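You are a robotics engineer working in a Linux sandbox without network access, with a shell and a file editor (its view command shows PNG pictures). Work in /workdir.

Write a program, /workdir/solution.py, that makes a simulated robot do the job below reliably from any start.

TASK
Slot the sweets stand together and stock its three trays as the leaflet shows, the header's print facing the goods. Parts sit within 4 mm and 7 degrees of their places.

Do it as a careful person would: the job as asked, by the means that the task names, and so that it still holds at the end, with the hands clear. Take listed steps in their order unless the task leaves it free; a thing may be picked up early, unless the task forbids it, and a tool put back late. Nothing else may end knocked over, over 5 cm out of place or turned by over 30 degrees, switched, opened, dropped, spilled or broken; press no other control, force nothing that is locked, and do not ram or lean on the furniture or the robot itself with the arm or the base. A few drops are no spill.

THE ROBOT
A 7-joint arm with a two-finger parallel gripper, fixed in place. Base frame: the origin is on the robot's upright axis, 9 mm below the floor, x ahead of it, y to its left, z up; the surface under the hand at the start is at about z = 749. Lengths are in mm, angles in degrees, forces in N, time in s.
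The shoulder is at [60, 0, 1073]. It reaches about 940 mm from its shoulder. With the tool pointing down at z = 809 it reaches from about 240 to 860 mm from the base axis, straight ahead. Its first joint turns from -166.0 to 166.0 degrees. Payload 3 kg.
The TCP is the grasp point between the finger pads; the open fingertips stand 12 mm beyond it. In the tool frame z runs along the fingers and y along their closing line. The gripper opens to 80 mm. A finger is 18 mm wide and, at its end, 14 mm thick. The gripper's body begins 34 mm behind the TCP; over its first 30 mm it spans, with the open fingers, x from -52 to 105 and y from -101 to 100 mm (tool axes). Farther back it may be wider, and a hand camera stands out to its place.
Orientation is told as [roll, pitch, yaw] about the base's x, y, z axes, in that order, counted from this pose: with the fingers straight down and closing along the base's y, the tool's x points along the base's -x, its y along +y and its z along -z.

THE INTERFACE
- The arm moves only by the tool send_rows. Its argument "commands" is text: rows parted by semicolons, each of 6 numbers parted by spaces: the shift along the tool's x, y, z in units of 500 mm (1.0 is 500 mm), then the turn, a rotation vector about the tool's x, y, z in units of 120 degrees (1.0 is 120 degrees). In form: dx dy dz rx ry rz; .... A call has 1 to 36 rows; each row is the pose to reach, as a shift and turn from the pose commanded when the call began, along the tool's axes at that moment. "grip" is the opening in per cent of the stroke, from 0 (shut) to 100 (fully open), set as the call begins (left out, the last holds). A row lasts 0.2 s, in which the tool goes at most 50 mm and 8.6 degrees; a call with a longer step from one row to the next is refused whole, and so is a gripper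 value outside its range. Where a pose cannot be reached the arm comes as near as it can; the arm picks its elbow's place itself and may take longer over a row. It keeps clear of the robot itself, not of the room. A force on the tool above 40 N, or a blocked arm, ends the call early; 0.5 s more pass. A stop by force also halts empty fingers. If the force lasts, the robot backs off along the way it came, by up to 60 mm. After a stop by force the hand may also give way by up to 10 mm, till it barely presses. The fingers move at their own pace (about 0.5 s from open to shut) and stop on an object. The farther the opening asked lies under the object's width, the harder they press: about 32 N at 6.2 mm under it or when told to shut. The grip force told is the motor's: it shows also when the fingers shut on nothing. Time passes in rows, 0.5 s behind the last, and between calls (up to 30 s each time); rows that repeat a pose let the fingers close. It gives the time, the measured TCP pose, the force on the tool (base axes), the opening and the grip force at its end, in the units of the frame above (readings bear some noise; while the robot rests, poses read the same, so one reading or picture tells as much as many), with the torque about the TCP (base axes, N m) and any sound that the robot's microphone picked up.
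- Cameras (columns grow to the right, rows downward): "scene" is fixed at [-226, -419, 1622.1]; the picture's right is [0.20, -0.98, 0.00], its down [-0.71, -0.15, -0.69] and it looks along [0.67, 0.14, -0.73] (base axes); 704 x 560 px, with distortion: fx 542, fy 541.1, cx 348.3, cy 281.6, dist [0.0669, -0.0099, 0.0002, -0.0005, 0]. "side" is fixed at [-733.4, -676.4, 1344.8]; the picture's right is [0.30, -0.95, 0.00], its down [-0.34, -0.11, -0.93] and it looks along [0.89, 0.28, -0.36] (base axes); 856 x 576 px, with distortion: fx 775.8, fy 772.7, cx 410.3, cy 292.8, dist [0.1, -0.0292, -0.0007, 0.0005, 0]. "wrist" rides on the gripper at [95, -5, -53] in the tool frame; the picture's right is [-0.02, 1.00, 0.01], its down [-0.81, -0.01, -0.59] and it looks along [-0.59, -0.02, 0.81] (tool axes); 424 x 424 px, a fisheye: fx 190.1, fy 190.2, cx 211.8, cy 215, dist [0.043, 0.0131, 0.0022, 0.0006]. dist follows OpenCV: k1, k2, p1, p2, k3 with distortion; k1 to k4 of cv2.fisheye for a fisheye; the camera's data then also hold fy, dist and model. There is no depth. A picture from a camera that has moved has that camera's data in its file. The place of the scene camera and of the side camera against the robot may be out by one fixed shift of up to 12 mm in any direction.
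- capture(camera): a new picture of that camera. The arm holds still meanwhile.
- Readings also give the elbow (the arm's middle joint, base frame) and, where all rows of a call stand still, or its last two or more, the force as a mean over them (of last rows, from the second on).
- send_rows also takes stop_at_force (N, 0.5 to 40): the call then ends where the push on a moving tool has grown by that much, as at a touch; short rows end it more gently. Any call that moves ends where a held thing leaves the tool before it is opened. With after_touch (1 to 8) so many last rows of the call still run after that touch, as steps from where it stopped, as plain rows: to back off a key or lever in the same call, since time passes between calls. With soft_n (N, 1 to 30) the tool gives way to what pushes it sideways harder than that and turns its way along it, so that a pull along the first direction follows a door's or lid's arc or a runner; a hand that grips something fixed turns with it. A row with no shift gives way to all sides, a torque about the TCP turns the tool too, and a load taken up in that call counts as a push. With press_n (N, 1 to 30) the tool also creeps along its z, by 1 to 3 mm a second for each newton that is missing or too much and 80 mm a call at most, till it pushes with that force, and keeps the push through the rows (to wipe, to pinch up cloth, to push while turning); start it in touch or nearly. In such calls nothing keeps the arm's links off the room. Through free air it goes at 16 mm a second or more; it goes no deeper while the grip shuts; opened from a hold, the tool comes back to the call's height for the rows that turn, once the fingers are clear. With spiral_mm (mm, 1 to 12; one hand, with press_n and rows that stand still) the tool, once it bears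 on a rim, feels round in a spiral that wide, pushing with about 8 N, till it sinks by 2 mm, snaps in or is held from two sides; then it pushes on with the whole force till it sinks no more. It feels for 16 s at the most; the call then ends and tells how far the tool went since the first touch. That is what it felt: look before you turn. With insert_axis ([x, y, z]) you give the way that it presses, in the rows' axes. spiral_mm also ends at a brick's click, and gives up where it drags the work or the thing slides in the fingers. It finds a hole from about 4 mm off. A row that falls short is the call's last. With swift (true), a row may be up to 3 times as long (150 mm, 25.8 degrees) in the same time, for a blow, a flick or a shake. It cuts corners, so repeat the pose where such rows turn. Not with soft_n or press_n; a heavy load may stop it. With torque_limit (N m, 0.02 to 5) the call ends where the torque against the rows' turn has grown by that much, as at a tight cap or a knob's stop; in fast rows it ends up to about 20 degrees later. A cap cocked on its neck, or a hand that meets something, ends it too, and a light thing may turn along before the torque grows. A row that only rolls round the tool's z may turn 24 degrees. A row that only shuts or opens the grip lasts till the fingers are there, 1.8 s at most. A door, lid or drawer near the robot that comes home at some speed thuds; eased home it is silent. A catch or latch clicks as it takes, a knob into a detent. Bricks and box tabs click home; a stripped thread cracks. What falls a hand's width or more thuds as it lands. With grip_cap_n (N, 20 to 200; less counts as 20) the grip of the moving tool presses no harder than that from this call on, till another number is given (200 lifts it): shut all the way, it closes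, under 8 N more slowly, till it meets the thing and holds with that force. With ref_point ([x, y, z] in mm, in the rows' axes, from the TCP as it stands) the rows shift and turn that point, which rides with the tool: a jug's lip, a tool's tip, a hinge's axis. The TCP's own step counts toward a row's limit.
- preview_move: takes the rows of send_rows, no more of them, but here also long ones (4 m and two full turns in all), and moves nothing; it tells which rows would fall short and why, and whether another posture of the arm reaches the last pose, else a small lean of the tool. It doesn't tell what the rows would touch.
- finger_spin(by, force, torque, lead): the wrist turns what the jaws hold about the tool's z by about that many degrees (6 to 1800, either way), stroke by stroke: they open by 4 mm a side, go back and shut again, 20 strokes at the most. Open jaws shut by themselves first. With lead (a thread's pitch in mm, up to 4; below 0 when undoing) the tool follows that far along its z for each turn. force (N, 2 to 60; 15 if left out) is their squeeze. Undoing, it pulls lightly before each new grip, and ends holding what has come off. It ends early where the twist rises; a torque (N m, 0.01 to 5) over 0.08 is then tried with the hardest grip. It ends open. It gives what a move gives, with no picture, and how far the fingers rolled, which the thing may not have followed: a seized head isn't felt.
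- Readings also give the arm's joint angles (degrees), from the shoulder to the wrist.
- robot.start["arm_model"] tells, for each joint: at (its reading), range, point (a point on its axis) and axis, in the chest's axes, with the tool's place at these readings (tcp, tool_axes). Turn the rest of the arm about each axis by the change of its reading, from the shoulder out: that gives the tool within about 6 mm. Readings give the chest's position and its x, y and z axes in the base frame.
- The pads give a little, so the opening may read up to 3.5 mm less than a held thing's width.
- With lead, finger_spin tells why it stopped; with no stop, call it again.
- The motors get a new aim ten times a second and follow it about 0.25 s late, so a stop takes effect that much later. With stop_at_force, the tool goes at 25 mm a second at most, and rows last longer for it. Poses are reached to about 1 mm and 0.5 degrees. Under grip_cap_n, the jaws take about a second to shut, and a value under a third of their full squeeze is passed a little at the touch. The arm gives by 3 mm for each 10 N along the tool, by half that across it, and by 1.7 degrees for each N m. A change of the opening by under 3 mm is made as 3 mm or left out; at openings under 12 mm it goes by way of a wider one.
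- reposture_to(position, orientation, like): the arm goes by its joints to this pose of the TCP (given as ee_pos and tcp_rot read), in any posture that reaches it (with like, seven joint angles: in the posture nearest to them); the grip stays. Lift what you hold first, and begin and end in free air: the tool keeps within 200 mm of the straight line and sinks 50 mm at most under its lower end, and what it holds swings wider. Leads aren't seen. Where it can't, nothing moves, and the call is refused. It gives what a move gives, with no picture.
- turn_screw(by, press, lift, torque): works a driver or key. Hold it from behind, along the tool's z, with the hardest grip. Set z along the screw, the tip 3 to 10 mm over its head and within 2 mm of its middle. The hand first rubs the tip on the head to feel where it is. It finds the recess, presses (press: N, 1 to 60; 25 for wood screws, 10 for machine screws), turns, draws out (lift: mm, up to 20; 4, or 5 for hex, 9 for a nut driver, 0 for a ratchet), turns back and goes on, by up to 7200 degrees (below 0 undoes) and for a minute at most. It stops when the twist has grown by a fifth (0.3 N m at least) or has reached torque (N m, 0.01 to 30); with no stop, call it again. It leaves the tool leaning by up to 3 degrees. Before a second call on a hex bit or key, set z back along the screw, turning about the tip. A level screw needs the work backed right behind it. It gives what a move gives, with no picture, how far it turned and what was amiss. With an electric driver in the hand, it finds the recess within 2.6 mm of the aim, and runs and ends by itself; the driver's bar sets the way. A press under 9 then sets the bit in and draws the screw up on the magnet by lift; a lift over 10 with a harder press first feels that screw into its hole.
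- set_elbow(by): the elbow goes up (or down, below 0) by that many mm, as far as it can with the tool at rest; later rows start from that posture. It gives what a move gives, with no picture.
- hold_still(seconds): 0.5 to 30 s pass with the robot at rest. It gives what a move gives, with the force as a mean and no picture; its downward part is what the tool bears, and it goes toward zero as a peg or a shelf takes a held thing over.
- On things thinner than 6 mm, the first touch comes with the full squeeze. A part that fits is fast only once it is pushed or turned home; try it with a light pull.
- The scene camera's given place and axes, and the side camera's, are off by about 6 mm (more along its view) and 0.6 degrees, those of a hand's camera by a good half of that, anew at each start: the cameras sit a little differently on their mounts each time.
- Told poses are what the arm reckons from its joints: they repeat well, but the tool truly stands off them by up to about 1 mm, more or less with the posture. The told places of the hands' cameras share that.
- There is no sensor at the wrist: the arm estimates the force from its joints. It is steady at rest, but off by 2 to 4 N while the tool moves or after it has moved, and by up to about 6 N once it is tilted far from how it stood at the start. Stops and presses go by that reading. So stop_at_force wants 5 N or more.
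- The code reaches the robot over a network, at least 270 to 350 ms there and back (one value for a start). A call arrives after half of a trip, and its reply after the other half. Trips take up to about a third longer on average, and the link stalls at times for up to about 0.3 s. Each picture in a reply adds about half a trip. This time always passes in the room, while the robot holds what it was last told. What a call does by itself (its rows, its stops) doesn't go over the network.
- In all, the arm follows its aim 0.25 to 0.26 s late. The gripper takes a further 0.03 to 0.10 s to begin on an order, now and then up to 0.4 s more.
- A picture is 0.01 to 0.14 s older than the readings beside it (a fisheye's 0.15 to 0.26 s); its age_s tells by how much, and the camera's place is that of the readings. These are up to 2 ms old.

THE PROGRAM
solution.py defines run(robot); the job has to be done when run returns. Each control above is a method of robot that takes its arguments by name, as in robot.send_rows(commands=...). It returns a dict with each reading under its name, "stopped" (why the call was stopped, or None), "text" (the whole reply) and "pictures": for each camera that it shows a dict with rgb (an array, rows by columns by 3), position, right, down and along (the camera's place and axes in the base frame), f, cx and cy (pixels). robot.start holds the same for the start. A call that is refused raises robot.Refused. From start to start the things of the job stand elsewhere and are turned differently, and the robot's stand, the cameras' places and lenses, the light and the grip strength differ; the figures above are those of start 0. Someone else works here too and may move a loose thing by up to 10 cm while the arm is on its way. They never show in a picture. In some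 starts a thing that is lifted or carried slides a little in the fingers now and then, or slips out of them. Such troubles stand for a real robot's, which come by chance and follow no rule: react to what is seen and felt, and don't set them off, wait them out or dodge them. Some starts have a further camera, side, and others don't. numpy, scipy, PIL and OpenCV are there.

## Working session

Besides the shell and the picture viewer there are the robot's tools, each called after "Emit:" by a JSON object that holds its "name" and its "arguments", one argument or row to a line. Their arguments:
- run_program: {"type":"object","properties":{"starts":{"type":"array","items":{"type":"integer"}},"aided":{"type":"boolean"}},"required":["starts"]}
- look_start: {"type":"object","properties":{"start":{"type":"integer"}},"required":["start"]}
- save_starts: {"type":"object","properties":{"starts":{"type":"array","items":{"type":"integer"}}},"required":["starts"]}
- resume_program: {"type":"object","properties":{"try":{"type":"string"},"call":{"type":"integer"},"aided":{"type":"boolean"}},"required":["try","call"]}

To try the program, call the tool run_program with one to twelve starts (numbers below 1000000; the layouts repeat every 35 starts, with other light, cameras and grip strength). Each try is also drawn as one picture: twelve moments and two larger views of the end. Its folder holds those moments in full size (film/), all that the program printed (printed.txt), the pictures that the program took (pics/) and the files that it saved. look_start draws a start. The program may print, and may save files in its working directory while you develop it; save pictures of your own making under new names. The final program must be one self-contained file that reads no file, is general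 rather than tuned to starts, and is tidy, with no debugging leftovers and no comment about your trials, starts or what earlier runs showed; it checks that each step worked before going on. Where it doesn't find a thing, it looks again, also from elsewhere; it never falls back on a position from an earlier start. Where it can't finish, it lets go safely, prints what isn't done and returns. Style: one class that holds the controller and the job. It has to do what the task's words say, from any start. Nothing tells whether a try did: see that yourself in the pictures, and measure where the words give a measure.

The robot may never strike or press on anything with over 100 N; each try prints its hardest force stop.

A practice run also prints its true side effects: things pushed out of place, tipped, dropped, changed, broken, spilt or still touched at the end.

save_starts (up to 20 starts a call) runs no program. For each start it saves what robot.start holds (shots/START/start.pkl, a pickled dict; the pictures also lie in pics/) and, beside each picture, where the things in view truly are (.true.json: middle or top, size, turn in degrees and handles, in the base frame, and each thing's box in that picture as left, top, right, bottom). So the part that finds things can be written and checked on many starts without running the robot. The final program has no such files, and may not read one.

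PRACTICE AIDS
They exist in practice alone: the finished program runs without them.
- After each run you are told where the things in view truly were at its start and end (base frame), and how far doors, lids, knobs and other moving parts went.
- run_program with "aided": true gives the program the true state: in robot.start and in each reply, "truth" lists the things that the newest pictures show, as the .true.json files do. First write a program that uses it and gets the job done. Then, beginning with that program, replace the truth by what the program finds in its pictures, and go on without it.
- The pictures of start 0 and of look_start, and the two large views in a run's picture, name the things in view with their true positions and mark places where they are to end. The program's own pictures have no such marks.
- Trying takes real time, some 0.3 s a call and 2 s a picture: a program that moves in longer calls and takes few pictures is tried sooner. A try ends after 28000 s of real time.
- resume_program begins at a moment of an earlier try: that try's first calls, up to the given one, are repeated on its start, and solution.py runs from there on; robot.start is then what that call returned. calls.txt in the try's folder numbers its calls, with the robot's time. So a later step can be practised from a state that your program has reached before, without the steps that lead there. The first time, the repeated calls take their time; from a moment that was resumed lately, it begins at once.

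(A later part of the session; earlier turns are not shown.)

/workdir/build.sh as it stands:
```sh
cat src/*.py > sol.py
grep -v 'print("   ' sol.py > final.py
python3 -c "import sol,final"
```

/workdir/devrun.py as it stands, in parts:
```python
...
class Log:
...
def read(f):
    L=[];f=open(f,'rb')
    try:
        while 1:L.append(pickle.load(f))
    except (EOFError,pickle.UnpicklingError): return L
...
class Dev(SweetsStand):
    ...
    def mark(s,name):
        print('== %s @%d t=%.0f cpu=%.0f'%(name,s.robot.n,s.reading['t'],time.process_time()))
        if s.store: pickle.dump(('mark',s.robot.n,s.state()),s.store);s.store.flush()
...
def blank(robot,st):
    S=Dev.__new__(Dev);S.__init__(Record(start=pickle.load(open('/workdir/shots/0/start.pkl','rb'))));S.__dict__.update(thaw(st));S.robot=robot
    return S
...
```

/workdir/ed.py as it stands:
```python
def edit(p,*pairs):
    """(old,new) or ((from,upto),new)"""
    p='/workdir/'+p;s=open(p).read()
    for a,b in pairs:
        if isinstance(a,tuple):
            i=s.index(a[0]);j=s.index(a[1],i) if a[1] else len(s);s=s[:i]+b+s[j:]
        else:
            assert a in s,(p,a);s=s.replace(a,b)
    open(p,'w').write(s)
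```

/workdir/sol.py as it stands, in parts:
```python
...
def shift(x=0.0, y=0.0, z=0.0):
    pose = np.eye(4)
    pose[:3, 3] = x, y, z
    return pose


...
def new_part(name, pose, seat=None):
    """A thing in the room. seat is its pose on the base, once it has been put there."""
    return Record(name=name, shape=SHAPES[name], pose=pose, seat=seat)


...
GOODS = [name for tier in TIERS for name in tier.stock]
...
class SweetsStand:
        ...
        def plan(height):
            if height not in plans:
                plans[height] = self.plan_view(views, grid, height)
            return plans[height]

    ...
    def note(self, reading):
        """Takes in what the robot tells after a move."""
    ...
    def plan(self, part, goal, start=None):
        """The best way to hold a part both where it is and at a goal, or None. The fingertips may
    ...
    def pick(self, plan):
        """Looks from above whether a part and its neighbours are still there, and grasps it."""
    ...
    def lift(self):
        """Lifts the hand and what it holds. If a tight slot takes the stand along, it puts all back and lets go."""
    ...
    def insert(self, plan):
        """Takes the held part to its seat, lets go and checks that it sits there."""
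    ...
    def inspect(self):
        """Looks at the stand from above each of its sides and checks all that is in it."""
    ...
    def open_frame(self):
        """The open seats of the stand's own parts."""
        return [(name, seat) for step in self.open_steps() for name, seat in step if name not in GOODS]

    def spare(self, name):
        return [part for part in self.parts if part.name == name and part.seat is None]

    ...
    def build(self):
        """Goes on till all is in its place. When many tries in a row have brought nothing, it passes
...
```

```bash
cd /workdir; for d in runs/073_* runs/074_*; do echo "#### $d"; cut -c1-200 $d/out.txt; done
```

```text
#### runs/073_start289
   plan side board cost 11.4 open 18/10 rise 0.0 [76.7, 0.0, 171.3, 0.0, 0.0, 0.0] [571.0, 41.0, -157.0, 0.0, -0.0, -18.0]
   width 6.0 6.0 23.2
FOLLOW True 8 [-1.4, 1.2, -1.5]
LIFTED
   gate [0 0] [0. 0.] True [ 0.3 -0.6 -6.9] 1.2
   off [ 0.8 -0.2  0.6 -0.2  0.3  0.1] [-1.5, 1.3, 6.3]
   press 25 [ 437.   47. -276.   -0.    0.   21.] [ 0.1  0.7 -0. ] [0.0, -0.8, 10.5]
   sits side board [0.99 0.84] [-0.1 -0.1 -0. ] [-0. -0.]
DONE
== END @30 t=335 cpu=5
#### runs/074_start289
   plan header cost 3.4 open 18/10 rise 0.0 [0.0, 29.9, 90.7, 0.0, 0.0, 90.0] [634.0, 54.0, -108.0, -0.0, -0.0, 59.0]
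   width 3.9 4.0 23.2
FOLLOW True 8 [-1.2, 0.1, -2.0]
LIFTED
   SLID 12 [-0.0, 0.3, 2.1, -0.0, -9.4, 0.1]
   gate [122   0] [0. 0.] True [ 0.2  0.6 -5.1] 0.7
   gate [-122    0] [0. 0.] True [ 0.6 -0.1 -5.3] 1.2
   gate [122  25] [0. 0.] False [-0.   0.6 -2.4] 8.7
   gate [122  25] [0.  1.2] True [ 0.1  1.1 -6.5] 2.1
   gate [-122   25] [0. 0.] True [ 0.4  0.4 -4.9] 3.0
   off [ 1.3  0.1 -1.5 -0.4 -0.2 -0.4] [-1.4, -0.1, 3.3]
   sits header [0.99 0.54] [1.1 3.5 0. ] [0. 0.]
   sits white tray [1.08 0.98] [0.  1.1 0. ] [ 0. -0.]
   sits black tray [1.03 0.93] [-0.3  1.5 -0.1] [0. 0.]
   sits brown tray [1.04 0.94] [-0.1  1.7 -0. ] [ 0.  -0.1]
   print 0.49 0.0
   leant 3.5
   plan header cost 3.2 open 18/10 rise 0.0 [0.0, 29.9, 90.7, 0.0, 0.0, 90.0] [639.0, 55.0, -109.0, 0.0, 0.0, 59.0]
   width 3.9 4.0 22.8
   sits header [1.03 0.54] [0.3 0.3 0. ] [-0.  -0.1]
   sits white tray [1.08 0.98] [0.1 0.6 0. ] [ 0.  -0.1]
   sits black tray [1.01 0.93] [-0.4  0.4 -0.1] [0. 0.]
   sits brown tray [1.03 0.93] [-0.4  0.  -0. ] [ 0.  -0.1]
   print 0.51 0.0
DONE
== END @53 t=889 cpu=22
```

```bash
cd /workdir; cat stub_291.py; cat ua.py | head -60; ls -la s287.pkl; sed -n 312,334p runs/069_start287/calls.txt; ls runs/069_start287/pics | tail -n +150 | grep png | head -80 | tr '\n' ' '
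```

```text
import sys; sys.path.insert(0,'/workdir')
from devrun import *
def side(S,H,st):
    views=[]
    for y in SIDES:
        target = carried(S.sized(S.base.pose), [20, 0.8 * y, 90])
        twist = S.stance(shift(*target - S.base.pose[:3, 3]) @ S.base.pose @ FINGERS_DOWN)[5]
        views.append(S.look_from(S.vantage(target, 270, np.clip(twist, -90, 180))))
    views+=[S.look_from(S.vantage(S.centre(H),200,t)) for t in (90,-70)]
    S.fit_stand(views);best=[]
    for z in (0,12,25):
        for a in (0,5,-5):
            H.pose=S.base.pose@st@shift(z=z)@turn(a*X);best.append((S.fit([[H]],views,(5,)*6,WIDE)[0],H.pose))
    q,H.pose=max(best,key=lambda o:o[0]);print('HEADER',q,amount(inv(S.base.pose@st)@H.pose).round(2))
    for b in S.stand()[1:3]: S.fit_resting(b,views,HANDLING[BOARD].play);print(b.name,b.seat[1,3],amount(inv(S.base.pose@b.seat)@b.pose).round(2))
def run(robot):
    S=blank(Log(robot),open('/workdir/s291.pkl','rb').read())
    S.reading=dict(S.reading,**robot.start);S.store=open('states.pkl','wb');S.quiet=False
    S.note(S.robot.hold_still(seconds=0.5));print(S.reading['ft_force'],S.reading['width'],S.reading['finger_force'])
    plan,H=S.task,S.held
    first=Record(**{**plan.__dict__,'hold':S.offset(0,90,91)@turn(-90*Z)@turn(-12*Y)@FINGERS_DOWN})
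    entries,tipped=S.entries(first)
    entries[3].nudges=iter(entries[3].gate.nudges[:5])
    try: S.thread(plan,entries,tipped)
    except Setback as e: print(e)
    print('believed',amount(inv(S.base.pose@plan.seat)@H.pose).round(2),S.reading['ft_force'])
    S.release(plan.opening);print(S.reading['ft_force'])
    side(S,H,plan.seat)
"""offline state of an unaided run: survey from its pictures, then parts put in their seats"""
from off import *
import json
def lens(d,n,cam='wrist'):
    l=json.load(open('runs/%s/pics/%03d_%s.json'%(d,n,cam)));l['rgb']=cv2.imread('runs/%s/pics/%03d_%s.png'%(d,n,cam))[...,::-1];return l
def view(S,d,n,width=None):
    l=lens(d,n);S.robot=Record(n=n,capture=lambda camera:{'pictures':{'wrist':l}})
    if width: S.reading=dict(S.reading,width=width)
    return S.look()
def surveyed(d):
    f='/tmp/%s.pkl'%d
    if os.path.exists(f): return blank(None,open(f,'rb').read())
    st=pickle.load(open('shots/%s/start.pkl'%d.split('start')[1],'rb'))
    S=Dev(Record(start=st,n=0));N=iter(sorted(int(f.split('/')[-1].split('_')[0]) for f in glob.glob('runs/'+d+'/pics/*_wrist.png'))[1:])
    S.look_from=lambda p:view(S,d,next(N));S.set_fingers=lambda o:None
    S.survey();del S.look_from,S.set_fingers
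    open(f,'wb').write(S.state());return S
def seat(S,k):
    for name,s in S.open_frame()[:k]:
        p=S.spare(name)[0];p.pose,p.seat=S.base.pose@s,s
-rw-r--r-- 1 agent agent 15455 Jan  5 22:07 s287.pkl
312 806.1 s capture
313 809.6 s send_rows
314 810.9 s send_rows
315 811.2 s capture
316 814.8 s send_rows
317 816.1 s send_rows
318 816.5 s capture
319 820.0 s send_rows
320 821.2 s send_rows
321 821.8 s capture
322 840.6 s send_rows
323 845.8 s send_rows
324 847.1 s send_rows
325 847.5 s capture
326 851.3 s send_rows
327 853.5 s send_rows
328 855.6 s send_rows
329 857.6 s send_rows
330 859.0 s send_rows
331 859.4 s capture
332 863.2 s send_rows
333 865.7 s send_rows
334 868.4 s send_rows
331_wrist.png 334_wrist.png 337_wrist.png 340_wrist.png 343_wrist.png 348_wrist.png 351_wrist.png 354_wrist.png 357_wrist.png 360_wrist.png 363_wrist.png 368_wrist.png 374_wrist.png 378_wrist.png 381_wrist.png 384_wrist.png 388_wrist.png 391_wrist.png 394_wrist.png 397_wrist.png 400_wrist.png 403_wrist.png 409_wrist.png 412_wrist.png 415_wrist.png 419_wrist.png 422_wrist.png 425_wrist.png 429_wrist.png 432_wrist.png 435_wrist.png 439_wrist.png 442_wrist.png 445_wrist.png 448_wrist.png 451_wrist.png 455_wrist.png 458_wrist.png 461_wrist.png 464_wrist.png 467_wrist.png 471_wrist.png 474_wrist.png 478_wrist.png 481_wrist.png 484_wrist.png 489_wrist.png 492_wrist.png 495_wrist.png 498_wrist.png 501_wrist.png 504_wrist.png 508_wrist.png 511_wrist.png 514_wrist.png 518_wrist.png 521_wrist.png 524_wrist.png 527_wrist.png 530_wrist.png 533_wrist.png 536_wrist.png 540_wrist.png 543_wrist.png 
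```

```bash
cd /workdir; cat > stub_287.py <<'E'
import sys; sys.path.insert(0,'/workdir')
from devrun import *
def run(robot):
    S=blank(Log(robot),open('/workdir/s287.pkl','rb').read())
    S.reading=dict(S.reading,**robot.start);S.store=open('states.pkl','wb');S.quiet=False
    sys.stdout=open('out.txt','w',buffering=1)
    S.held=None;S.note(S.robot.hold_still(seconds=0.5))
    print([(p.name,p.seat is not None) for p in S.parts if p.name not in GOODS],S.reading['width'])
    S.parts=[p for p in S.parts if p.name!='header'];seat=S.steps[4][0][1]
    H=new_part('header',S.base.pose@seat,seat);S.parts.append(H)
    S.inspect()
    todo=[1];adv,fol=Dev.advance,Dev.follow
    def follow(s,*a):
        o=fol(s,*a);print('FOLLOW',o,s.robot.n,s.reading['ft_force']);return o
    def advance(s):
        if todo:
            todo.pop();plan=s.plan(H,H.pose);plan.seat=seat
            s.pick(plan);s.lift();print('LIFTED');s.insert(plan)
        if not s.open_frame(): raise End
        adv(s)
    Dev.advance,Dev.follow=advance,follow
    try: S.build()
    except End: print('DONE')
    except Exception: print('FAILED',traceback.format_exc()[-900:])
    S.mark('END')
E
cp stub_287.py solution.py
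```

```text
(no output)
```

Emit:
{"name": "resume_program", "arguments": {
  "try": "069_start287",
  "call": 325,
  "aided": false
}}

```text
start 287: the program ran to its end; ended at 971 s after 59 calls; force stops 0; side effects: none; picture: runs/075_start287/film.png
truly, at the start (base frame, mm): side board middle [527.0, 504.0, 837.0], turned -2.0 degrees; side board middle [560.0, 503.0, 837.0], turned -2.0 degrees; white stand tray middle [431.0, 545.0, 758.0], turned -77.0 degrees; mint gum pack middle [351.0, 242.0, 776.0], turned 130.0 degrees; mint gum pack middle [657.0, 161.0, 776.0], turned 111.0 degrees; lemon drop pack middle [447.0, -51.0, 776.0], turned 173.0 degrees; cherry drop pack middle [731.0, -90.0, 776.0], turned -8.0 degrees; cherry drop pack middle [528.0, -61.0, 776.0], turned -33.0 degrees; black stand tray middle [281.0, 469.0, 758.0], turned -67.0 degrees; hazelnut tube middle [531.0, -223.0, 783.0], turned -112.0 degrees; peanut tube middle [369.0, -99.0, 783.0], turned 80.0 degrees; raisin tube middle [535.0, -125.0, 783.0], turned 100.0 degrees; peanut tube middle [655.0, 30.0, 783.0], turned -6.0 degrees; hazelnut tube middle [477.0, -315.0, 783.0], turned 71.0 degrees; brown stand tray middle [355.0, 474.0, 758.0], turned -65.0 degrees; rose delight pack middle [670.0, -46.0, 783.0], turned -59.0 degrees
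truly, at the end (base frame, mm): side board middle [520.0, 87.0, 836.0], turned -85.0 degrees; side board middle [500.0, 317.0, 836.0], turned -85.0 degrees; white stand tray middle [448.0, 197.0, 786.0], turned -85.0 degrees; mint gum pack middle [351.0, 242.0, 776.0], turned 130.0 degrees; mint gum pack middle [636.0, -166.0, 776.0], turned 90.0 degrees; lemon drop pack middle [447.0, -51.0, 776.0], turned 173.0 degrees; cherry drop pack middle [731.0, -90.0, 776.0], turned -8.0 degrees; cherry drop pack middle [528.0, -61.0, 776.0], turned -33.0 degrees; black stand tray middle [497.0, 202.0, 814.0], turned -85.0 degrees; hazelnut tube middle [531.0, -223.0, 783.0], turned -112.0 degrees; peanut tube middle [369.0, -99.0, 783.0], turned 80.0 degrees; raisin tube middle [535.0, -125.0, 783.0], turned 100.0 degrees; peanut tube middle [655.0, 30.0, 783.0], turned -6.0 degrees; hazelnut tube middle [477.0, -315.0, 783.0], turned 71.0 degrees; brown stand tray middle [546.0, 206.0, 843.0], turned -85.0 degrees; rose delight pack middle [670.0, -46.0, 783.0], turned -59.0 degrees
```

```bash
cd /workdir; cut -c1-200 runs/075_start287/out.txt; sh build.sh; cp final.py solution.py; cat src/a_head.py
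```

```text
[('leaflet', False), ('base', True), ('rack', False), ('header', False), ('side board', True), ('side board', True), ('white tray', True), ('black tray', True), ('brown tray', True)] 21.8
   sits white tray [1.08 0.98] [ 0.2 -0.3  0. ] [ 0. -0.]
   sits black tray [1.04 0.95] [ 0.1 -0.3 -0. ] [0. 0.]
   sits brown tray [1.04 0.94] [-0.2 -0.8 -0. ] [ 0. -0.]
   sits header [1.06 0.52] [ 0.3 -2.1  0. ] [ 0.  -0.1]
   print 0.55 0.0
GONE [('mint pack', [656.0, 161.0])] 11
Setback: things have moved round the header
GONE [('mint pack', [656.0, 161.0])] 21
FOUND False []
   fallen []
FOUND True [('mint pack', [635.7, -165.5, 747.5, 0.0, 0.0, -0.0])]
DONE
== END @59 t=970 cpu=25
"""Slots the sweets stand together and stocks it as its leaflet shows.

Every part has an edge model. The models are found in the hand camera's pictures and fitted to
them, which also gives the table's height, the kit's size and the error of the camera's mount.
Lengths are in mm and angles in degrees; a pose is a 4 x 4 matrix in the robot's base frame.
"""
import contextlib
import functools
import itertools
from collections import Counter

import cv2
import numpy as np
from numpy.linalg import inv, norm
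from scipy.ndimage import distance_transform_edt
from scipy.optimize import linear_sum_assignment
from scipy.spatial import Delaunay, cKDTree
from scipy.spatial.transform import Rotation

X, Y, Z = np.eye(3)


class Record:
    """Named values."""

    def __init__(self, **values):
        self.__dict__.update(values)


# ------------------------------------------------------------------------------------ geometry

def shift(x=0.0, y=0.0, z=0.0):
    pose = np.eye(4)
    pose[:3, 3] = x, y, z
    return pose


def turn(vector):
    """The pose that turns about a rotation vector."""
    pose = np.eye(4)
    pose[:3, :3] = cv2.Rodrigues(np.radians(np.asarray(vector, float)))[0]
    return pose


def about(pose, change):
    """A change that is given in a pose's frame, told in the base frame."""
    return pose @ change @ inv(pose)


def motion(six):
    """The pose of a shift and a rotation vector."""
    return shift(*six[:3]) @ turn(six[3:])


def amount(pose):
    """The shift and the rotation vector of a pose."""
    return np.r_[pose[:3, 3], Rotation.from_matrix(pose[:3, :3]).as_rotvec(degrees=True)]


def carried(pose, points):
    return np.asarray(points, float) @ pose[:3, :3].T + pose[:3, 3]


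def heading(vector):
    return np.degrees(np.arctan2(vector[1], vector[0]))


def wrapped(angle, period=360):
    return (angle + period / 2) % period - period / 2


def tilt(up):
    """The rotation vector of the least turn that takes the upright to a direction."""
    axis = np.array([-up[1], up[0], 0])
    return axis * np.degrees(np.arctan2(norm(axis), up[2])) / (norm(axis) + 1e-12)


def upright(pose):
    return pose[2, 2] > 0.9


def levelled(pose):
    """The pose itself if it is upright, else a level one in its place with x the way it has fallen."""
    return pose if upright(pose) else shift(*pose[:3, 3]) @ turn(heading(pose[:3, 2]) * Z)


def arch(heights):
    """Heights that rise a step early, sink a step late and do not dip in between."""
    padded = np.pad(heights, 1, "edge")
    heights = np.maximum.reduce([padded[:-2], heights, padded[2:]])
    return np.minimum(np.maximum.accumulate(heights), np.maximum.accumulate(heights[::-1])[::-1])


def block(x, y, depth, width, low, high):
    """The lowest and the highest corner of an upright block round (x, y)."""
    return [[x - depth / 2, y - width / 2, low], [x + depth / 2, y + width / 2, high]]


def box_corners(boxes):
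    return boxes[:, list(itertools.product((0, 1), repeat=3)), [0, 1, 2]]


def depth_in(boxes, points):
    """How deep each point lies in the nearest of the boxes; below 0 outside them."""
    over = np.maximum(boxes[:, 0] - points[:, None], points[:, None] - boxes[:, 1])
    return -(norm(np.maximum(over, 0), axis=2) + np.minimum(over.max(2), 0)).min(1)


def blocked(boxes, points, eye):
    """Which points the boxes hide from the eye."""
    rays = eye - points
    slope = 1 / np.where(abs(rays) < 1e-9, 1e-9, rays)
    hidden = np.zeros(len(points), bool)
    for low, high in boxes:
        a, b = (low + 0.05 - points) * slope, (high - 0.05 - points) * slope
        hidden |= np.minimum(a, b).max(1).clip(0) < np.maximum(a, b).min(1).clip(None, 1)
    return hidden


def skin(boxes, step):
    """Points all over the faces of the boxes."""
    points = []
    for low, high in boxes:
        lines = [np.linspace(a, b, int((b - a) / step) + 2) for a, b in zip(low, high)]
        grid = np.stack(np.meshgrid(*lines), -1).reshape(-1, 3)
        points.append(grid[((grid == low) | (grid == high)).any(1)])
    return np.vstack(points)


def directions(step):
    """Unit vectors that point all ways."""
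    points = skin(np.array([block(0, 0, 2, 2, -1, 1)]), step)
    return points / norm(points, axis=1)[:, None]


def patch(x, y, depth, width, height):
    """Points all over a level rectangle."""
    return np.unique(skin(np.array([block(x, y, depth, width, height, height)]), 5), axis=0)


def shape(solids, cuts=(), rings=(), least=1):
    """The model of a body of blocks: points along its edges (at least so many on each), their
    directions, and its bulk."""
    blocks = np.array(list(solids) + list(cuts), float)
    lines = [np.unique(blocks[:, :, k].round(3)) for k in range(3)]
    middles = np.stack(np.meshgrid(*[(g[1:] + g[:-1]) / 2 for g in lines], indexing="ij"), -1)
    filled = np.zeros(middles.shape[:3], bool)
    for number, (low, high) in enumerate(blocks):
        filled[((middles > low) & (middles < high)).all(-1)] = number < len(solids)

    points, ways = [], []
    for k, (a, b) in enumerate([(1, 2), (0, 2), (0, 1)]):
        cells = np.moveaxis(np.pad(filled, 1).astype(int), k, 2)
        runs = np.diff((np.diff(np.diff(cells, axis=0), axis=1) != 0).astype(int), axis=2)
        for (i, j, first), (_, _, last) in zip(np.argwhere(runs > 0), np.argwhere(runs < 0)):
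            low, high = lines[k][first] + 1.5, lines[k][last] - 1.5
            count = max(least, int((high - low) / 2))
            edge = np.zeros((count, 3))
            edge[:, a], edge[:, b] = lines[a][i], lines[b][j]
            edge[:, k] = low + (np.arange(count) + 0.5) / count * (high - low)
            points.append(edge)
            ways.append(np.tile(np.eye(3)[k], (count, 1)))
    angles = np.linspace(0, 2 * np.pi, 48, endpoint=False)[:, None]
    for *centre, radius in rings:
        points.append(centre + radius * (np.cos(angles) * X + np.sin(angles) * Y))
        ways.append(np.cos(angles) * Y - np.sin(angles) * X)

    boxes, left = [], filled.copy()
    while left.any():
        low = np.argwhere(left)[0]
        high = low + 1
        for step in np.eye(3, dtype=int):
            while ((high + step <= filled.shape).all()
                   and filled[tuple(map(slice, low, high + step))].all()):
                high += step
        left[tuple(map(slice, low, high))] = False
        boxes.append([[g[i] for g, i in zip(lines, corner)] for corner in (low, high)])
    return Record(points=np.vstack(points), ways=np.vstack(ways), boxes=np.array(boxes),
                  size=np.array([g[-1] - g[0] for g in lines]), round=False)


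def tube_shape(diameter, height):
    solids = [block(0, 0, diameter * np.cos(a), diameter * np.sin(a), 0, height)
              for a in np.radians([15, 30, 45, 60, 75])]
    model = shape(solids, rings=[(0, 0, z, diameter / 2) for z in (0, height)])
    return Record(points=model.points[-96:], ways=model.ways[-96:], boxes=np.array(solids),
                  size=np.array([diameter, diameter, height], float), round=True)


def tray_shape(pockets=(), rings=()):
    """The model of a tray. In its bulk, round pockets count as square ones."""
    solids = [block(0, 0, 48, 231, 0, 21), block(0, 0, 48, 270, 0, 5)]
    cuts = [block(0, y, 25.4, 7.4, 0, 5) for y in SIDES] + list(pockets)
    model = shape(solids, cuts, rings)
    model.boxes = shape(solids, cuts + [block(x, y, 1.7 * r, 1.7 * r, POCKET_FLOOR, z) for x, y, z, r in rings]).boxes
    return model


@functools.lru_cache
def falls(model):
    """The ways in which goods or a board can lie on the table: their pose there and what they look like."""
    boxes = [block(0, 0, *model.size[:2], 0, model.size[2])] if model.round else model.boxes
    poses = [shift(-model.size[2] / 2, 0, model.size[abs(yaw) // 90] / 2) @ turn(90 * Y) @ turn(yaw * Z)
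             for yaw in ((0,) if model.round else (90, -90) if model is BOARD else (0, 90))]
    return [(pose, shape(np.sort(carried(pose, boxes), axis=1))) for pose in poses]


def new_part(name, pose, seat=None):
    """A thing in the room. seat is its pose on the base, once it has been put there."""
    return Record(name=name, shape=SHAPES[name], pose=pose, seat=seat)


def set_poses(parts, poses):
    for part, pose in zip(parts, poses):
        part.pose = pose


# ------------------------------------------------------------------------------------- the kit
# Sizes are those of the kit's drawing; the real kit is this times a factor that is measured.
# A part's origin is the middle of its underside; on the stand, x runs to the back, y to the left.

SIDES = (122, -122)
SLOT_FLOOR = 4
POST = 77
POCKET_FLOOR = 5
RACK_FLOOR = 5
RACK_PITCH = 35
FIVE, FOUR = (90, 45, 0, -45, -90), (84, 28, -28, -84)

BASE = shape([block(0, 0, 200, 280, 0, 18)],
             [block(0, y, 181.2, 6.6, SLOT_FLOOR, 18) for y in SIDES])
BOARD = shape([block(0, 0, 180, 6, 0, 26), block(25, 0, 130, 6, 0, 56),
               block(51, 0, 78, 6, 0, 86), block(POST, 0, 26, 6, 0, 180),
               block(-66, 0, 24, 6, 0, 40), block(-14, 0, 24, 6, 0, 70),
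               block(38, 0, 24, 6, 0, 100)], [block(POST, 0, 4.8, 6, 155, 180)], least=8)
HEADER = shape([block(0, 0, 4, 270, 0, 100)], [block(0, y, 4, 7, 0, 25) for y in SIDES], least=16)
RACK = shape([block(0, 0, 100, 200, 0, 23.3)], [block(x, 0, 7, 182, RACK_FLOOR, 23.3) for x in (0, -RACK_PITCH)])
SMALL_PACK = shape([block(0, 0, 21.1, 39.1, 0, 60.2)])
LARGE_PACK = shape([block(0, 0, 31, 50, 0, 75.3)])
TUBE = tube_shape(34.2, 76)

SHEET_HEIGHT, SHEET_WIDTH, SHEET_SLOPE = 320, 452, 60
SHEET_SIZES = np.array([0.88, 0.96])
PANEL, PANEL_SCALE = np.array([50, -139, 0]), 0.365
LEAFLET = shape([block(SHEET_HEIGHT / 2, 0, SHEET_HEIGHT, SHEET_WIDTH, -0.2, 0),
                 block(*PANEL[:2], *PANEL_SCALE * BASE.size[:2], 0, 0.1)])
LEAFLET.boxes = np.array([block(x, 0, 8, SHEET_WIDTH, -0.2, 0) for x in range(4, SHEET_HEIGHT, 8)])

TIERS = [
    Record(tray="white tray", x=-66, z=26, pockets=FIVE, between=47.7, goods=SMALL_PACK,
           shape=tray_shape([block(0, y, 24.3, 42.3, POCKET_FLOOR, 21) for y in FIVE]),
           stock=["mint pack"] * 2 + ["lemon pack"] + ["cherry pack"] * 2),
    Record(tray="black tray", x=-14, z=56, pockets=FIVE, between=59, goods=TUBE,
           shape=tray_shape(rings=[(0, y, 21, 18) for y in FIVE]),
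           stock=["hazelnut tube"] * 2 + ["peanut tube"] * 2 + ["raisin tube"]),
    Record(tray="brown tray", x=38, z=86, pockets=FOUR, between=58.8, goods=LARGE_PACK,
           shape=tray_shape([block(0, y, 34.3, 53.2, POCKET_FLOOR, 21) for y in FOUR]),
           stock=["rose pack"] * 2 + ["pistachio pack"] * 2)]

TRAYS = [tier.tray for tier in TIERS]
GOODS = [name for tier in TIERS for name in tier.stock]
LOOSE = TRAYS + GOODS
BOARDS = ["side board"] * 2
SLOTTED = BOARDS + ["header"]
SHAPES = {"base": BASE, "side board": BOARD, "header": HEADER, "rack": RACK, "leaflet": LEAFLET,
          **{tier.tray: tier.shape for tier in TIERS},
          **{name: tier.goods for tier in TIERS for name in tier.stock}}
BEARERS = {BOARD: BASE, HEADER: BOARD, **{tier.shape: BOARD for tier in TIERS},
           **{tier.goods: tier.shape for tier in TIERS}}

COLOURS = {"mint pack": (85, 176, 168), "lemon pack": (230, 220, 60), "cherry pack": (200, 52, 64),
           "hazelnut tube": (215, 112, 52), "peanut tube": (52, 78, 145),
           "raisin tube": (102, 67, 120), "rose pack": (225, 189, 194),
           "pistachio pack": (192, 204, 155), "white tray": (210, 205, 195),
           "black tray": (62, 61, 63), "brown tray": (112, 80, 60), "base": (205, 165, 108),
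           "wood": (130, 95, 55), "paper": (185, 178, 170), "print": (100, 36, 46),
           "table": (65, 90, 110)}
# The share of its height at which the print on goods is least like their own colour.
MARKS = {name: 0.66 if name in ("cherry pack", "rose pack", "pistachio pack") else 0.2 for name in GOODS}
```

```bash
cd /workdir; sed -n 1,170p src/b_optics.py; cat src/d_move.py
```

```text
# ------------------------------------------------------------------------------------ the robot

FINGERS_DOWN = np.diag([-1.0, 1, -1, 1])
TIP = 12
STROKE = 80
CAMERA = np.array([90, 0, -52])
SIGHT = np.array([-0.3, 0, 0.954])
ROW_UNITS = np.array([500] * 3 + [120] * 3)
TURN_STEP = 0.5

UPPER_ARM, FOREARM, WRIST_OFFSET, HAND_LENGTH = 326.6, 392.8, 88, 207
FOREARM_KINK, FOREARM_BULGE = 12, 55
SPAN = (232, 710)
LEAST_BEND = -25
BEARING = 102
MID_TWIST, EASY_TWIST, TWIST = 45, 150, 184
LINK = np.array([80 * way for way in directions(0.25) if way[2] <= 0])

RIG = (4, 4, 5, 0.4, 0.4, 0.4, 0.04, 15)
ON_TABLE = (3, 3, 0, 0, 0, 2)
NEAR, WIDE = (5, 3, 2, 2), (10, 8, 6, 4, 3, 2, 2)
HOVER = 45
GOODS_HEIGHT, STAND_HEIGHT = 70, 225
ROOM = 1300
TRAVEL_MARGIN = 18
HOPELESS = 1000


def told_pose(reading):
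    pose = shift(*reading["ee_pos"])
    pose[:3, :3] = Rotation.from_euler("xyz", reading["tcp_rot"], degrees=True).as_matrix()
    return pose @ FINGERS_DOWN


def camera_pose(lens):
    pose = shift(*lens["position"])
    pose[:3, :3] = Rotation.from_matrix(np.column_stack([lens["right"], lens["down"], lens["along"]])).as_matrix()
    return pose


def hand_boxes(opening):
    """The bulk of the hand in the tool's frame; the fingers come first."""
    fingers = [block(0, side * (opening / 2 + middle), width, thick, low, high)
               for side in (1, -1)
               for middle, width, thick, low, high in [(7, 18, 14, -8, TIP), (11, 20, 18, -20, -8),
                                                       (15, 21, 24, -34, -20)]]
    return np.array(fingers + [
        block(0, 0, 40, 204, -50, -34), block(0, 0, 54, 204, -105, -50),
        block(0, 0, 100, 190, -230, -105), block(-38, 0, 36, 42, -86, -45),
        block(90, 0, 40, 42, -88, -47), block(50, 0, 50, 20, -100, -68)])


@functools.lru_cache
def hand_skin(opening):
    """Points on the hand and on the camera's line of sight to what it holds. Along the hand's edges
    they lie so close that the thin header cannot pass between them."""
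    boxes = hand_boxes(opening)
    return np.vstack([skin(boxes[:6], 4), skin(np.delete(boxes[6:], 2, 0), 6), skin(boxes[8:9], 15),
                      *[shape([box]).points[::2] for box in boxes[6:]], np.linspace(CAMERA, [20, 0, -10], 20)])


def hold(place, yaw, lean, width, cost, sink=0.0, forward=0.0):
    """A way to hold a part: where on it, the hand's turn and lean there, and what is between the fingers."""
    return Record(place=place, width=width, cost=cost,
                  pose=turn(yaw * Z) @ shift(forward, 0, -sink) @ turn(lean * Y) @ FINGERS_DOWN)


def usable(model, holds):
    """Those of the holds in which the part is clear of the hand's body and well clear of its camera."""
    def gaps(way):
        points = carried(inv(shift(*way.place) @ way.pose), skin(model.boxes, 8))
        return -depth_in(hand_boxes(0)[6:], points).max(), norm(points - CAMERA, axis=1).min()

    return [way for way in holds if np.greater(gaps(way), (4, 22)).all()]


def reach_of_tips(lean):
    """How far under the TCP the fingertips of a leaning hand come."""
    return TIP * np.cos(np.radians(lean)) + 9 * abs(np.sin(np.radians(lean)))


def goods_holds(model):
    """Holds by the top; the bite is how far down the fingers come."""
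    return [hold(model.size * Z, yaw, lean, model.size[1 - yaw // 90], 150 / bite - 5 + abs(lean) / 10,
                 bite - reach_of_tips(lean), lean / 7 * (abs(lean) > 40))
            for bite in (28, 20, 16, 12, 9.5) for lean in (0, -8, 8, -16, 16, -25, 25, -35, 35, -46)
            for yaw in ((0,) if model.round else (0, 90)) if bite > 6 + abs(lean) / 5]


def lying_holds(model):
    """Holds from above for goods that have fallen over."""
    holds = []
    for (pose, body), yaw, lean in itertools.product(falls(model), range(0, 360, 90), (0, -16, 16, -32, 32, -50, 50)):
        way = hold(model.size * Z / 2, yaw, lean, body.size[0 if yaw % 180 else 1], 15 + yaw % 180 / 15 + abs(lean) / 10,
                   min(24 - body.size[2] / 2, body.size[2] / 2 - 4) - reach_of_tips(lean))
        way.pose = turn(-amount(pose)[3:]) @ way.pose
        holds.append(way)
    return holds


def tray_holds(tier):
    """Holds across a tray, and with the fingers in two of its pockets."""
    return [hold((0, y, 0), 90, lean, 48, abs(y) / 10 + abs(lean) / 10, -15 - abs(lean) / 10)
            for y in (0, 25, -25, 50, -50) for lean in range(-30, 31, 10)] + [
            hold((0, y, 21), 0, lean, tier.between, 6 + abs(y) / 10 + abs(lean) / 5)
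            for y in tier.pockets[1:-1] for lean in (0, -8, 8)]


def board_holds():
    """Holds by the faces of the highest tab and of the post, across the post, and with only the
    fingertips across it, for a board that lies flat."""
    return [hold((x, 0, z), 0, lean, 6, (z - 84) * 0.7 - lean / 10)
            for x, lean in [(20, -20), (23, -26), (27, -26), (30, -32), (32, -39), (32, -46)]
            for z in (84, 88, 92, 94)] + [
            hold((POST, 0, 172), yaw, lean, 6, 8 + yaw / 20 + abs(lean) / 10)
            for yaw in (0, 180) for lean in (-40, -20, 0, 20)] + [
            hold((POST, 0, 170), yaw, lean, 26, 12 + abs(lean) / 10)
            for yaw in (90, -90) for lean in range(-45, 46, 15)] + [
            hold((POST, 0, z), yaw, lean, 26, z / 4, forward=np.sign(lean) * (reach_of_tips(90 - abs(lean)) - 1.5))
            for z in (125, 165) for yaw in (90, -90) for lean in (45, -45, 54, -54, 90, -90)]


def header_holds():
    """Holds by the top edge; the best ones show the camera the far end."""
    return [hold((0, y * side, 91), 90 * side, lean, 4, (y / 30) ** 2 - y / 20 + abs(lean) / 6)
            for side in (1, -1) for y in range(-90, 91, 30) for lean in (-30, -20, -12, 0, 10, 20, 26)]


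def gate(point, rim, depth, slack, nudges, sway=()):
    """A point of a part that has to get by depth past a rim, which lies so high over the point's
    place. It may be off by slack along x and y. The way in is searched with one nudge aside for
    each try, and with the shifts of sway on the way down."""
    return Record(point=np.array(point), rim=rim, depth=depth, slack=np.array(slack), nudges=nudges, sway=sway)


SPIRAL = np.array([np.sqrt(k) * np.array([np.cos(2.4 * k), np.sin(2.4 * k)]) for k in (0, *range(20))])
CROSS = np.array([(0, 0), (0, 1), (0, -1), (1, 0), (-1, 0)])
SWAY = [(x, y, z) for z in (-2, -3.3, -4.6) for x, y in [(0, 0), (2, 0), (-2, 0), (0, 0), (0, 2), (0, -2), (0, 0)]]

# twins: the turns after which a part is as good as before.
# tip: how a long part is tipped, so that it passes its gates one at a time.
# drop: how far it may slide into its seat by itself where there is no room for the fingers.
# play, rest: how loosely it sits in its seat, and where it is picked up.
# askew: how it slants when one side has caught on the rim.
# doubt: how much better a picture has to fit before it counts as having slid in the fingers.
HANDLING = {
    BOARD: Record(
        twins=[0], tip=0 * X, drop=0, squeeze=200, doubt=0.12, play=(0.5, 0.2, 0.05, 1.2, 0.02, 0.1),
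        rest=(1, 0.5, 0, 1.5, 0, 0.5), gates=[gate((0, 0, 0), 14, 7.5, (1.2, 0.4), SPIRAL * (0.4, 0.7))], askew=4 * Y,
        holds=usable(BOARD, board_holds())),
    HEADER: Record(
        twins=[0], tip=-2 * X, drop=0, squeeze=200, doubt=0.05, play=(0.5, 4, 0.05, 0.02, 0.5, 0.2),
        gates=[gate((0, y, 0), 50, 5.5, (0.3, 0.6), SPIRAL * (0, 1)) for y in SIDES] + [
               gate((0, y, 25), 25, 5.5, (0.3, 0.6), CROSS * (0.7, 1.2), SWAY) for y in SIDES], askew=6 * X,
        rest=(0.5, 0.5, 0, 0, 3, 0.5), holds=usable(HEADER, header_holds())),
    **{tier.shape: Record(
        twins=[0, 180], tip=-2 * X, drop=0, squeeze=200, doubt=0.05, play=(0.5, 1.5, 0.05, 0.02, 0.1, 0.2),
        gates=[gate((0, y, 0), 14, 5.5, (0.6, 0.5), SPIRAL[:10] * pitch)
               for y, pitch in zip(SIDES, [(0.5, 0.8), (0.8, 0.5)])], askew=3.3 * X,
        rest=(1, 1, 0, 0, 0, 1), holds=usable(tier.shape, tray_holds(tier))) for tier in TIERS},
    **{tier.goods: Record(
        twins=range(0, 360, 10 if tier.goods.round else 180), tip=0 * X, drop=11.5, squeeze=20, doubt=0.12,
        play=(0.5, 0.5, 0.05, 0.2, 0.2, 0.5), gates=[gate((0, 0, 0), 16, 4.5, (0.5, 0.5), SPIRAL * 0.8)], askew=4 * Y,
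        rest=(1, 1, 0, 0, 0, 1), holds=goods_holds(tier.goods) + lying_holds(tier.goods)) for tier in TIERS}}
PRESSES = [hold((0, 0, 0), yaw, lean, 0, abs(lean) / 3 + abs(wrapped(yaw, 180)) / 60, -reach_of_tips(lean))
           for yaw in range(0, 360, 15) for lean in range(-60, 61, 12)]



    # ---------------------------------------------------------------------------------- moving

    def stance(self, pose):
        """A tool pose as the arm sees it: radius, bearing, height, two leans and the twist."""
        way = pose[:3, 3] - self.shoulder
        local = turn(-heading(way) * Z) @ pose @ FINGERS_DOWN
        lean = tilt(local[:3, 2])
        twist = wrapped(heading((turn(-lean) @ local)[:3, 0]) - MID_TWIST) + MID_TWIST
        return np.array([norm(way[:2]), heading(way), way[2], lean[0], lean[1], twist])

    def present_stance(self):
        """The tool's stance, with the twist counted the way round that the wrist has gone."""
        stance = self.stance(self.tool)
        stance[5] -= 360 * round((stance[5] + self.reading["joint angles"][6]) / 360)
        return stance

    def posed(self, stance):
        radius, bearing, height, sideways, inward, twist = stance
        return (shift(*self.shoulder) @ turn(bearing * Z) @ shift(radius, 0, height)
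                @ turn([sideways, inward, 0]) @ turn(twist * Z) @ FINGERS_DOWN)

    def arm(self, pose):
        """Where the top of the hand, the wrist and the elbow are at a tool pose."""
        top = carried(pose, -HAND_LENGTH * Z)
        across = np.cross(pose[:3, 2], np.cross(pose[:3, 2], top - self.shoulder))
        wrist = top + WRIST_OFFSET * across / norm(across)
        way = wrist - self.shoulder
        span = norm(way)
        bend = np.arccos(np.clip((UPPER_ARM ** 2 + span ** 2 - FOREARM ** 2) / (2 * UPPER_ARM * span), -1, 1))
        up = Z - way * way[2] / span ** 2
        return top, wrist, self.shoulder + UPPER_ARM * (np.cos(bend) * way / span + np.sin(bend) * up / norm(up))

    def strain(self, pose):
        """A cost that grows as a tool pose nears the arm's limits, and is endless beyond them."""
        _, wrist, elbow = self.arm(pose)
        _, bearing, _, sideways, inward, twist = self.stance(pose)
        span = norm(wrist - self.shoulder)
        ahead, _, up = carried(turn(-bearing * Z), wrist - elbow)
        bend = np.degrees(np.arctan2(ahead, -up)) - FOREARM_KINK + inward
        swing = np.degrees(np.arctan2(abs(sideways), max(abs(bend), 12)))
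        wound = swing + abs(twist - MID_TWIST)
        slack = min(SPAN[1] - span, span - SPAN[0], bend - LEAST_BEND - 0.6 * abs(sideways),
                    TWIST - max(0, span - 600) / 6 - wound)
        if slack <= 0:
            return np.inf
        return 25 / (slack + 5) + swing / 15 + abs(twist) / 200 + max(0, wound - EASY_TWIST) / 4 + 6 * (bend < 5)

    def within_reach(self, stance):
        """The stance, moved in or out as far as it takes for the arm to span it."""
        stance = np.array(stance, float)
        for _ in range(3):
            span = norm(self.arm(self.posed(stance))[1] - self.shoulder)
            stance[0] += np.clip(span, *SPAN) - span
        return stance

    def relief(self, margin, without=None, floor=0):
        """A map of how high things stand over the table, each of them widened by a margin."""
        columns = []
        for part in self.parts:
            if part is not without:
                corners = carried(self.sized(part.pose), box_corners(part.shape.boxes))
                columns += [corners.reshape(-1, 3)] if part.shape.round else list(corners)
        heights = np.zeros((2 * ROOM, 2 * ROOM), np.float32)
        for corners in sorted(columns, key=lambda corners: corners[:, 2].max()):
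            outline = cv2.convexHull(((corners[:, :2] + ROOM) * 16).astype(np.int32))
            height = corners[:, 2].max() - self.table
            cv2.fillConvexPoly(heights, outline, height, shift=4)
            cv2.polylines(heights, [outline], True, height, 2 * margin - 1, shift=4)
        return Record(heights=heights, margin=margin, floor=floor)

    def overlap(self, relief, points):
        """How far the points have to rise to be clear of everything by the map's margin."""
        columns, rows = (points[:, :2] + ROOM + 0.5).astype(int).clip(0, 2 * ROOM - 1).T
        return (relief.heights[rows, columns].clip(relief.floor) - points[:, 2]).max() + self.table + relief.margin

    def bulk(self, pose, opening):
        """Points on the hand and the forearm at a tool pose."""
        top, wrist, elbow = self.arm(pose)
        forearm, left = np.linspace(wrist, elbow, 9)[:5], np.cross(Z, wrist - self.shoulder)
        links = np.vstack([top, forearm, forearm + FOREARM_BULGE * left / norm(left)])
        return np.vstack([carried(pose, hand_skin(round(opening))), (links[:, None] + LINK).reshape(-1, 3)])

    def stepped(self, goal, point=(0, 0, 0), weights=np.eye(2), give=0.3):
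        """The motors go by whole millimetres along the base's axes and by TURN_STEP about them.
        Gives the pose on that grid which takes a point of the tool nearest to where the goal has it."""
        angles = amount(goal @ inv(self.tool))[3:]
        options = []
        for turns in itertools.product((-1, 0, 1), repeat=3):
            turned = ((angles / TURN_STEP).round() + turns) * TURN_STEP
            pose = about(shift(*self.tool[:3, 3]), turn(turned)) @ self.tool
            way = carried(goal, point) - carried(pose, point)
            for steps in way.round() + list(itertools.product((-1, 0, 1), (-1, 0, 1), [0])):
                options.append((norm(np.r_[weights @ (steps - way)[:2], (turned - angles) / give]), shift(*steps) @ pose))
        return min(options, key=lambda option: option[0])[1]

    def note(self, reading):
        """Takes in what the robot tells after a move."""
        self.reading = reading
        self.note_tool(told_pose(reading))
        if self.held and (reading["width"] < 1.5 or "left the tool" in reading["text"]):
            part, self.held = self.held, None
            self.parts.remove(part)
            raise Setback(f"the {part.name} slipped out")

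    def send(self, poses, **options):
        """Takes the tool through the poses. Tells whether it got to the end."""
        for first in range(0, len(poses), 30):
            rows = [amount(inv(self.tool) @ pose) / ROW_UNITS for pose in poses[first:first + 30]]
            self.note(self.robot.send_rows(
                commands="; ".join(" ".join(f"{v:.6f}" for v in row) for row in rows), **options))
            if self.reading["stopped"] or "out of reach" in self.reading["text"]:
                return False
        return True

    def slide(self, *goals, step=20, **options):
        """Takes the tool to the goals in straight lines."""
        poses = [self.tool]
        for goal in goals:
            start = poses[-1]
            way = amount(inv(start) @ goal)
            count = int(max(norm(way[:3]) / step, norm(way[3:]) / min(step, 7.5))) + 1
            poses += [start @ motion(way * (k + 1) / count) for k in range(count)]
        return self.send(poses[1:] + poses[-1:], **options)

    def set_fingers(self, opening, **options):
        self.send([self.tool] * 5, grip=min(100.0, 100 * opening / STROKE), **options)

    def route(self, goal):
        """Poses straight up and over everything in the way, and those slowly down to a goal.
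        It stays above the ceiling, the height of those things that may be anywhere."""
        relief = self.relief(TRAVEL_MARGIN, self.held, self.ceiling)
        load = np.zeros((0, 3))
        if self.held:
            load = carried(inv(self.tool) @ self.sized(self.held.pose), skin(self.held.shape.boxes, 8))
        start, end = self.present_stance(), self.stance(goal)
        way = end - start
        length = norm([way[0], np.radians(way[1]) * max(start[0], end[0]), way[2]])
        path = np.linspace(start, end, int(max(length / 30, (abs(way[1] + way[5]) + norm(way[3:5])) / 6)) + 2)
        for stance in path:
            for _ in range(2):
                stance[:] = self.within_reach(stance)
                pose = self.posed(stance)
                points = np.vstack([self.bulk(pose, self.reading["width"]), carried(pose, load)])
                stance[2] += max(0, self.overlap(relief, points))
        path[:, 2] = arch(path[:, 2])
        rise, fall = [np.linspace(low, [*low[:2], high[2], *low[3:]], int(abs(high[2] - low[2]) / step) + 2)
                      for low, high, step in ((start, path[0], 40), (end, path[-1], 12))]
        over, down = [[self.posed(self.within_reach(stance)) for stance in stances]
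                      for stances in ([*rise[1:-1], *path], fall[-2:0:-1])]
        return over, down + [goal]

    def travel(self, goal):
        """Takes the tool to a goal. The elbow drifts aside as the arm works, so it is set right at times."""
        if not self.held and abs(self.reading["joint angles"][2]) > 60:
            self.unwind()
        for _ in range(3):
            over, down = self.route(goal)
            if self.slide(*over, step=45):
                if norm(self.reading["elbow"] - self.arm(self.tool)[2]) > 90:
                    self.note(self.robot.set_elbow(by=150))
                if self.slide(*down, step=45):
                    return
            if self.reading["stopped"]:
                break
            self.unwind()
        raise Setback("the arm did not get where it should")

    def rest_pose(self, twist=0.0):
        bearing = np.clip(self.stance(self.tool)[1], -90, 90)
        return self.posed([500, bearing, self.table + 480 - self.shoulder[2], 0, 0, twist])

    def unwind(self):
        """Gives the arm its plain posture back, high above the table. If the wrist is at its limits,
        the arm is raised from the shoulder."""
        stance = self.present_stance()
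        over, down = self.route(self.rest_pose(stance[5] / 2))
        self.slide(*over, *down)
        if self.tool[2, 3] < self.table + 360:
            if self.reading["stopped"]:
                raise Setback("the arm is stuck")
            raised = about(shift(*self.shoulder) @ turn(stance[1] * Z), turn(-25 * Y)) @ self.tool
            self.reposture(raised, self.reading["joint angles"])
        self.reposture(self.rest_pose(), [stance[1], 0, 0, 105, 0, 75, 0])

    def reposture(self, pose, joints):
        angles = Rotation.from_matrix((pose @ FINGERS_DOWN)[:3, :3]).as_euler("xyz", degrees=True)
        self.note(self.robot.reposture_to(position=pose[:3, 3].tolist(), orientation=angles.tolist(),
                                          like=[float(angle) for angle in joints]))

    def vantage(self, target, distance, twist=0.0, sideways=0.0, inward=0.0):
        """A free tool pose from which the hand's camera looks at a point."""
        pose = self.posed([0, heading(target - self.shoulder), 0, sideways, inward, twist])
        pose = shift(*target - carried(pose, CAMERA + distance * SIGHT)) @ pose
        relief = self.relief(2 * TRAVEL_MARGIN, self.held, self.ceiling)
        for _ in range(2):
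            pose = self.posed(self.within_reach(self.stance(pose)))
            pose = shift(z=max(0, self.overlap(relief, self.bulk(pose, STROKE)))) @ pose
        return pose

    def look_from(self, pose):
        self.travel(pose)
        return self.look()
```

```bash
cd /workdir; python3 - <<'E'
from ed import edit
edit('stub_287.py',("    S.inspect()\n","    for p in S.spare('mint pack'):\n        if norm(p.pose[:2,3]-[656,161])<10: p.pose=shift(635.7,-165.5,S.table)\n    S.inspect()\n"))
E
cp stub_287.py solution.py
```

```text
(no output)
```

Emit:
{"name": "resume_program", "arguments": {
  "try": "069_start287",
  "call": 325,
  "aided": false
}}

```text
start 287: the program ran to its end; ended at 980 s after 43 calls; force stops 0; side effects: none; picture: runs/076_start287/film.png
truly, at the start (base frame, mm): side board middle [527.0, 504.0, 837.0], turned -2.0 degrees; side board middle [560.0, 503.0, 837.0], turned -2.0 degrees; white stand tray middle [431.0, 545.0, 758.0], turned -77.0 degrees; mint gum pack middle [351.0, 242.0, 776.0], turned 130.0 degrees; mint gum pack middle [657.0, 161.0, 776.0], turned 111.0 degrees; lemon drop pack middle [447.0, -51.0, 776.0], turned 173.0 degrees; cherry drop pack middle [731.0, -90.0, 776.0], turned -8.0 degrees; cherry drop pack middle [528.0, -61.0, 776.0], turned -33.0 degrees; black stand tray middle [281.0, 469.0, 758.0], turned -67.0 degrees; hazelnut tube middle [531.0, -223.0, 783.0], turned -112.0 degrees; peanut tube middle [369.0, -99.0, 783.0], turned 80.0 degrees; raisin tube middle [535.0, -125.0, 783.0], turned 100.0 degrees; peanut tube middle [655.0, 30.0, 783.0], turned -6.0 degrees; hazelnut tube middle [477.0, -315.0, 783.0], turned 71.0 degrees; brown stand tray middle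 [355.0, 474.0, 758.0], turned -65.0 degrees; rose delight pack middle [670.0, -46.0, 783.0], turned -59.0 degrees
truly, at the end (base frame, mm): side board middle [518.0, 96.0, 836.0], turned -85.0 degrees; side board middle [498.0, 325.0, 836.0], turned -85.0 degrees; white stand tray middle [446.0, 205.0, 786.0], turned -85.0 degrees; mint gum pack middle [351.0, 242.0, 776.0], turned 130.0 degrees; mint gum pack middle [636.0, -166.0, 776.0], turned 90.0 degrees; lemon drop pack middle [447.0, -51.0, 776.0], turned 173.0 degrees; cherry drop pack middle [731.0, -90.0, 776.0], turned -8.0 degrees; cherry drop pack middle [528.0, -61.0, 776.0], turned -33.0 degrees; black stand tray middle [495.0, 209.0, 814.0], turned -85.0 degrees; hazelnut tube middle [531.0, -223.0, 783.0], turned -112.0 degrees; peanut tube middle [369.0, -99.0, 783.0], turned 80.0 degrees; raisin tube middle [535.0, -125.0, 783.0], turned 100.0 degrees; peanut tube middle [655.0, 30.0, 783.0], turned -6.0 degrees; hazelnut tube middle [477.0, -315.0, 783.0], turned 71.0 degrees; brown stand tray middle [544.0, 214.0, 842.0], turned -85.0 degrees; rose delight pack middle [670.0, -46.0, 783.0], turned -59.0 degrees
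```

```bash
cd /workdir; cut -c1-200 runs/076_start287/out.txt; cp final.py solution.py
```

```text
[('leaflet', False), ('base', True), ('rack', False), ('header', False), ('side board', True), ('side board', True), ('white tray', True), ('black tray', True), ('brown tray', True)] 21.8
   sits white tray [1.08 0.98] [ 0.2 -0.4  0. ] [ 0. -0.]
   sits black tray [1.05 0.95] [ 0.1 -0.6 -0. ] [0. 0.]
   sits brown tray [1.04 0.93] [-0.1 -1.1 -0. ] [ 0. -0.]
   sits header [1.02 0.52] [ 0.4 -2.4  0. ] [-0.  -0.1]
   print 0.55 0.0
   plan header cost 3.4 open 18/10 rise 0.0 [0.0, 28.3, 85.9, 0.0, 0.0, 90.0] [570.0, 24.0, -113.0, 0.0, 1.0, 71.0]
   width 3.8 3.8 22.2
FOLLOW False 15 [0.0, -0.5, -8.1]
Setback: the header is stuck in the stand
GONE [('header', [580.0, 209.0])] 28
   slotted [np.float64(0.95), np.float64(0.97)]
   print 0.53 -0.61
FOUND True []
== header @28 t=917 cpu=42
   plan header cost 3.6 open 18/10 rise 0.0 [0.0, 28.3, 85.9, 0.0, 0.0, 90.0] [576.0, 26.0, -112.0, 0.0, 2.0, 69.0]
   width 3.8 3.8 22.0
   off [-0.9  3.8  0.2 -0.   0.3 -0.1] [1.9, -0.6, 8.1]
   sits white tray [1.07 0.97] [ 0.2 -0.1 -0. ] [ 0. -0.]
   sits black tray [1.05 0.94] [-0.1 -0.1 -0. ] [0. 0.]
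   sits brown tray [1.03 0.94] [-0.4 -0.  -0. ] [ 0. -0.]
   sits header [1.05 0.53] [-0.4 -0.1 -0. ] [ 0.  -0.1]
   print 0.54 0.0
DONE
== END @43 t=979 cpu=47
```

```bash
cd /workdir; sh build.sh; cp final.py solution.py; cp final.py /tmp/final_077.py; rm -rf /tmp/src_077; cp -r src /tmp/src_077; grep -n "print(" solution.py; grep -nE "open\(|pickle|import os|truth" solution.py; awk 'length>130' solution.py | wc -l; wc -l solution.py; python3 -m pyflakes solution.py 2>&1 | head; ls -d runs/07[5-9]*
```

```text
1972:                print(f"Setback: {setback}")
1991:            print("Not done: " + ", ".join(left) if left else "The stand is built and stocked.")
2
1995 solution.py
python3.13: No module named pyflakes
runs/075_start287
runs/076_start287
```

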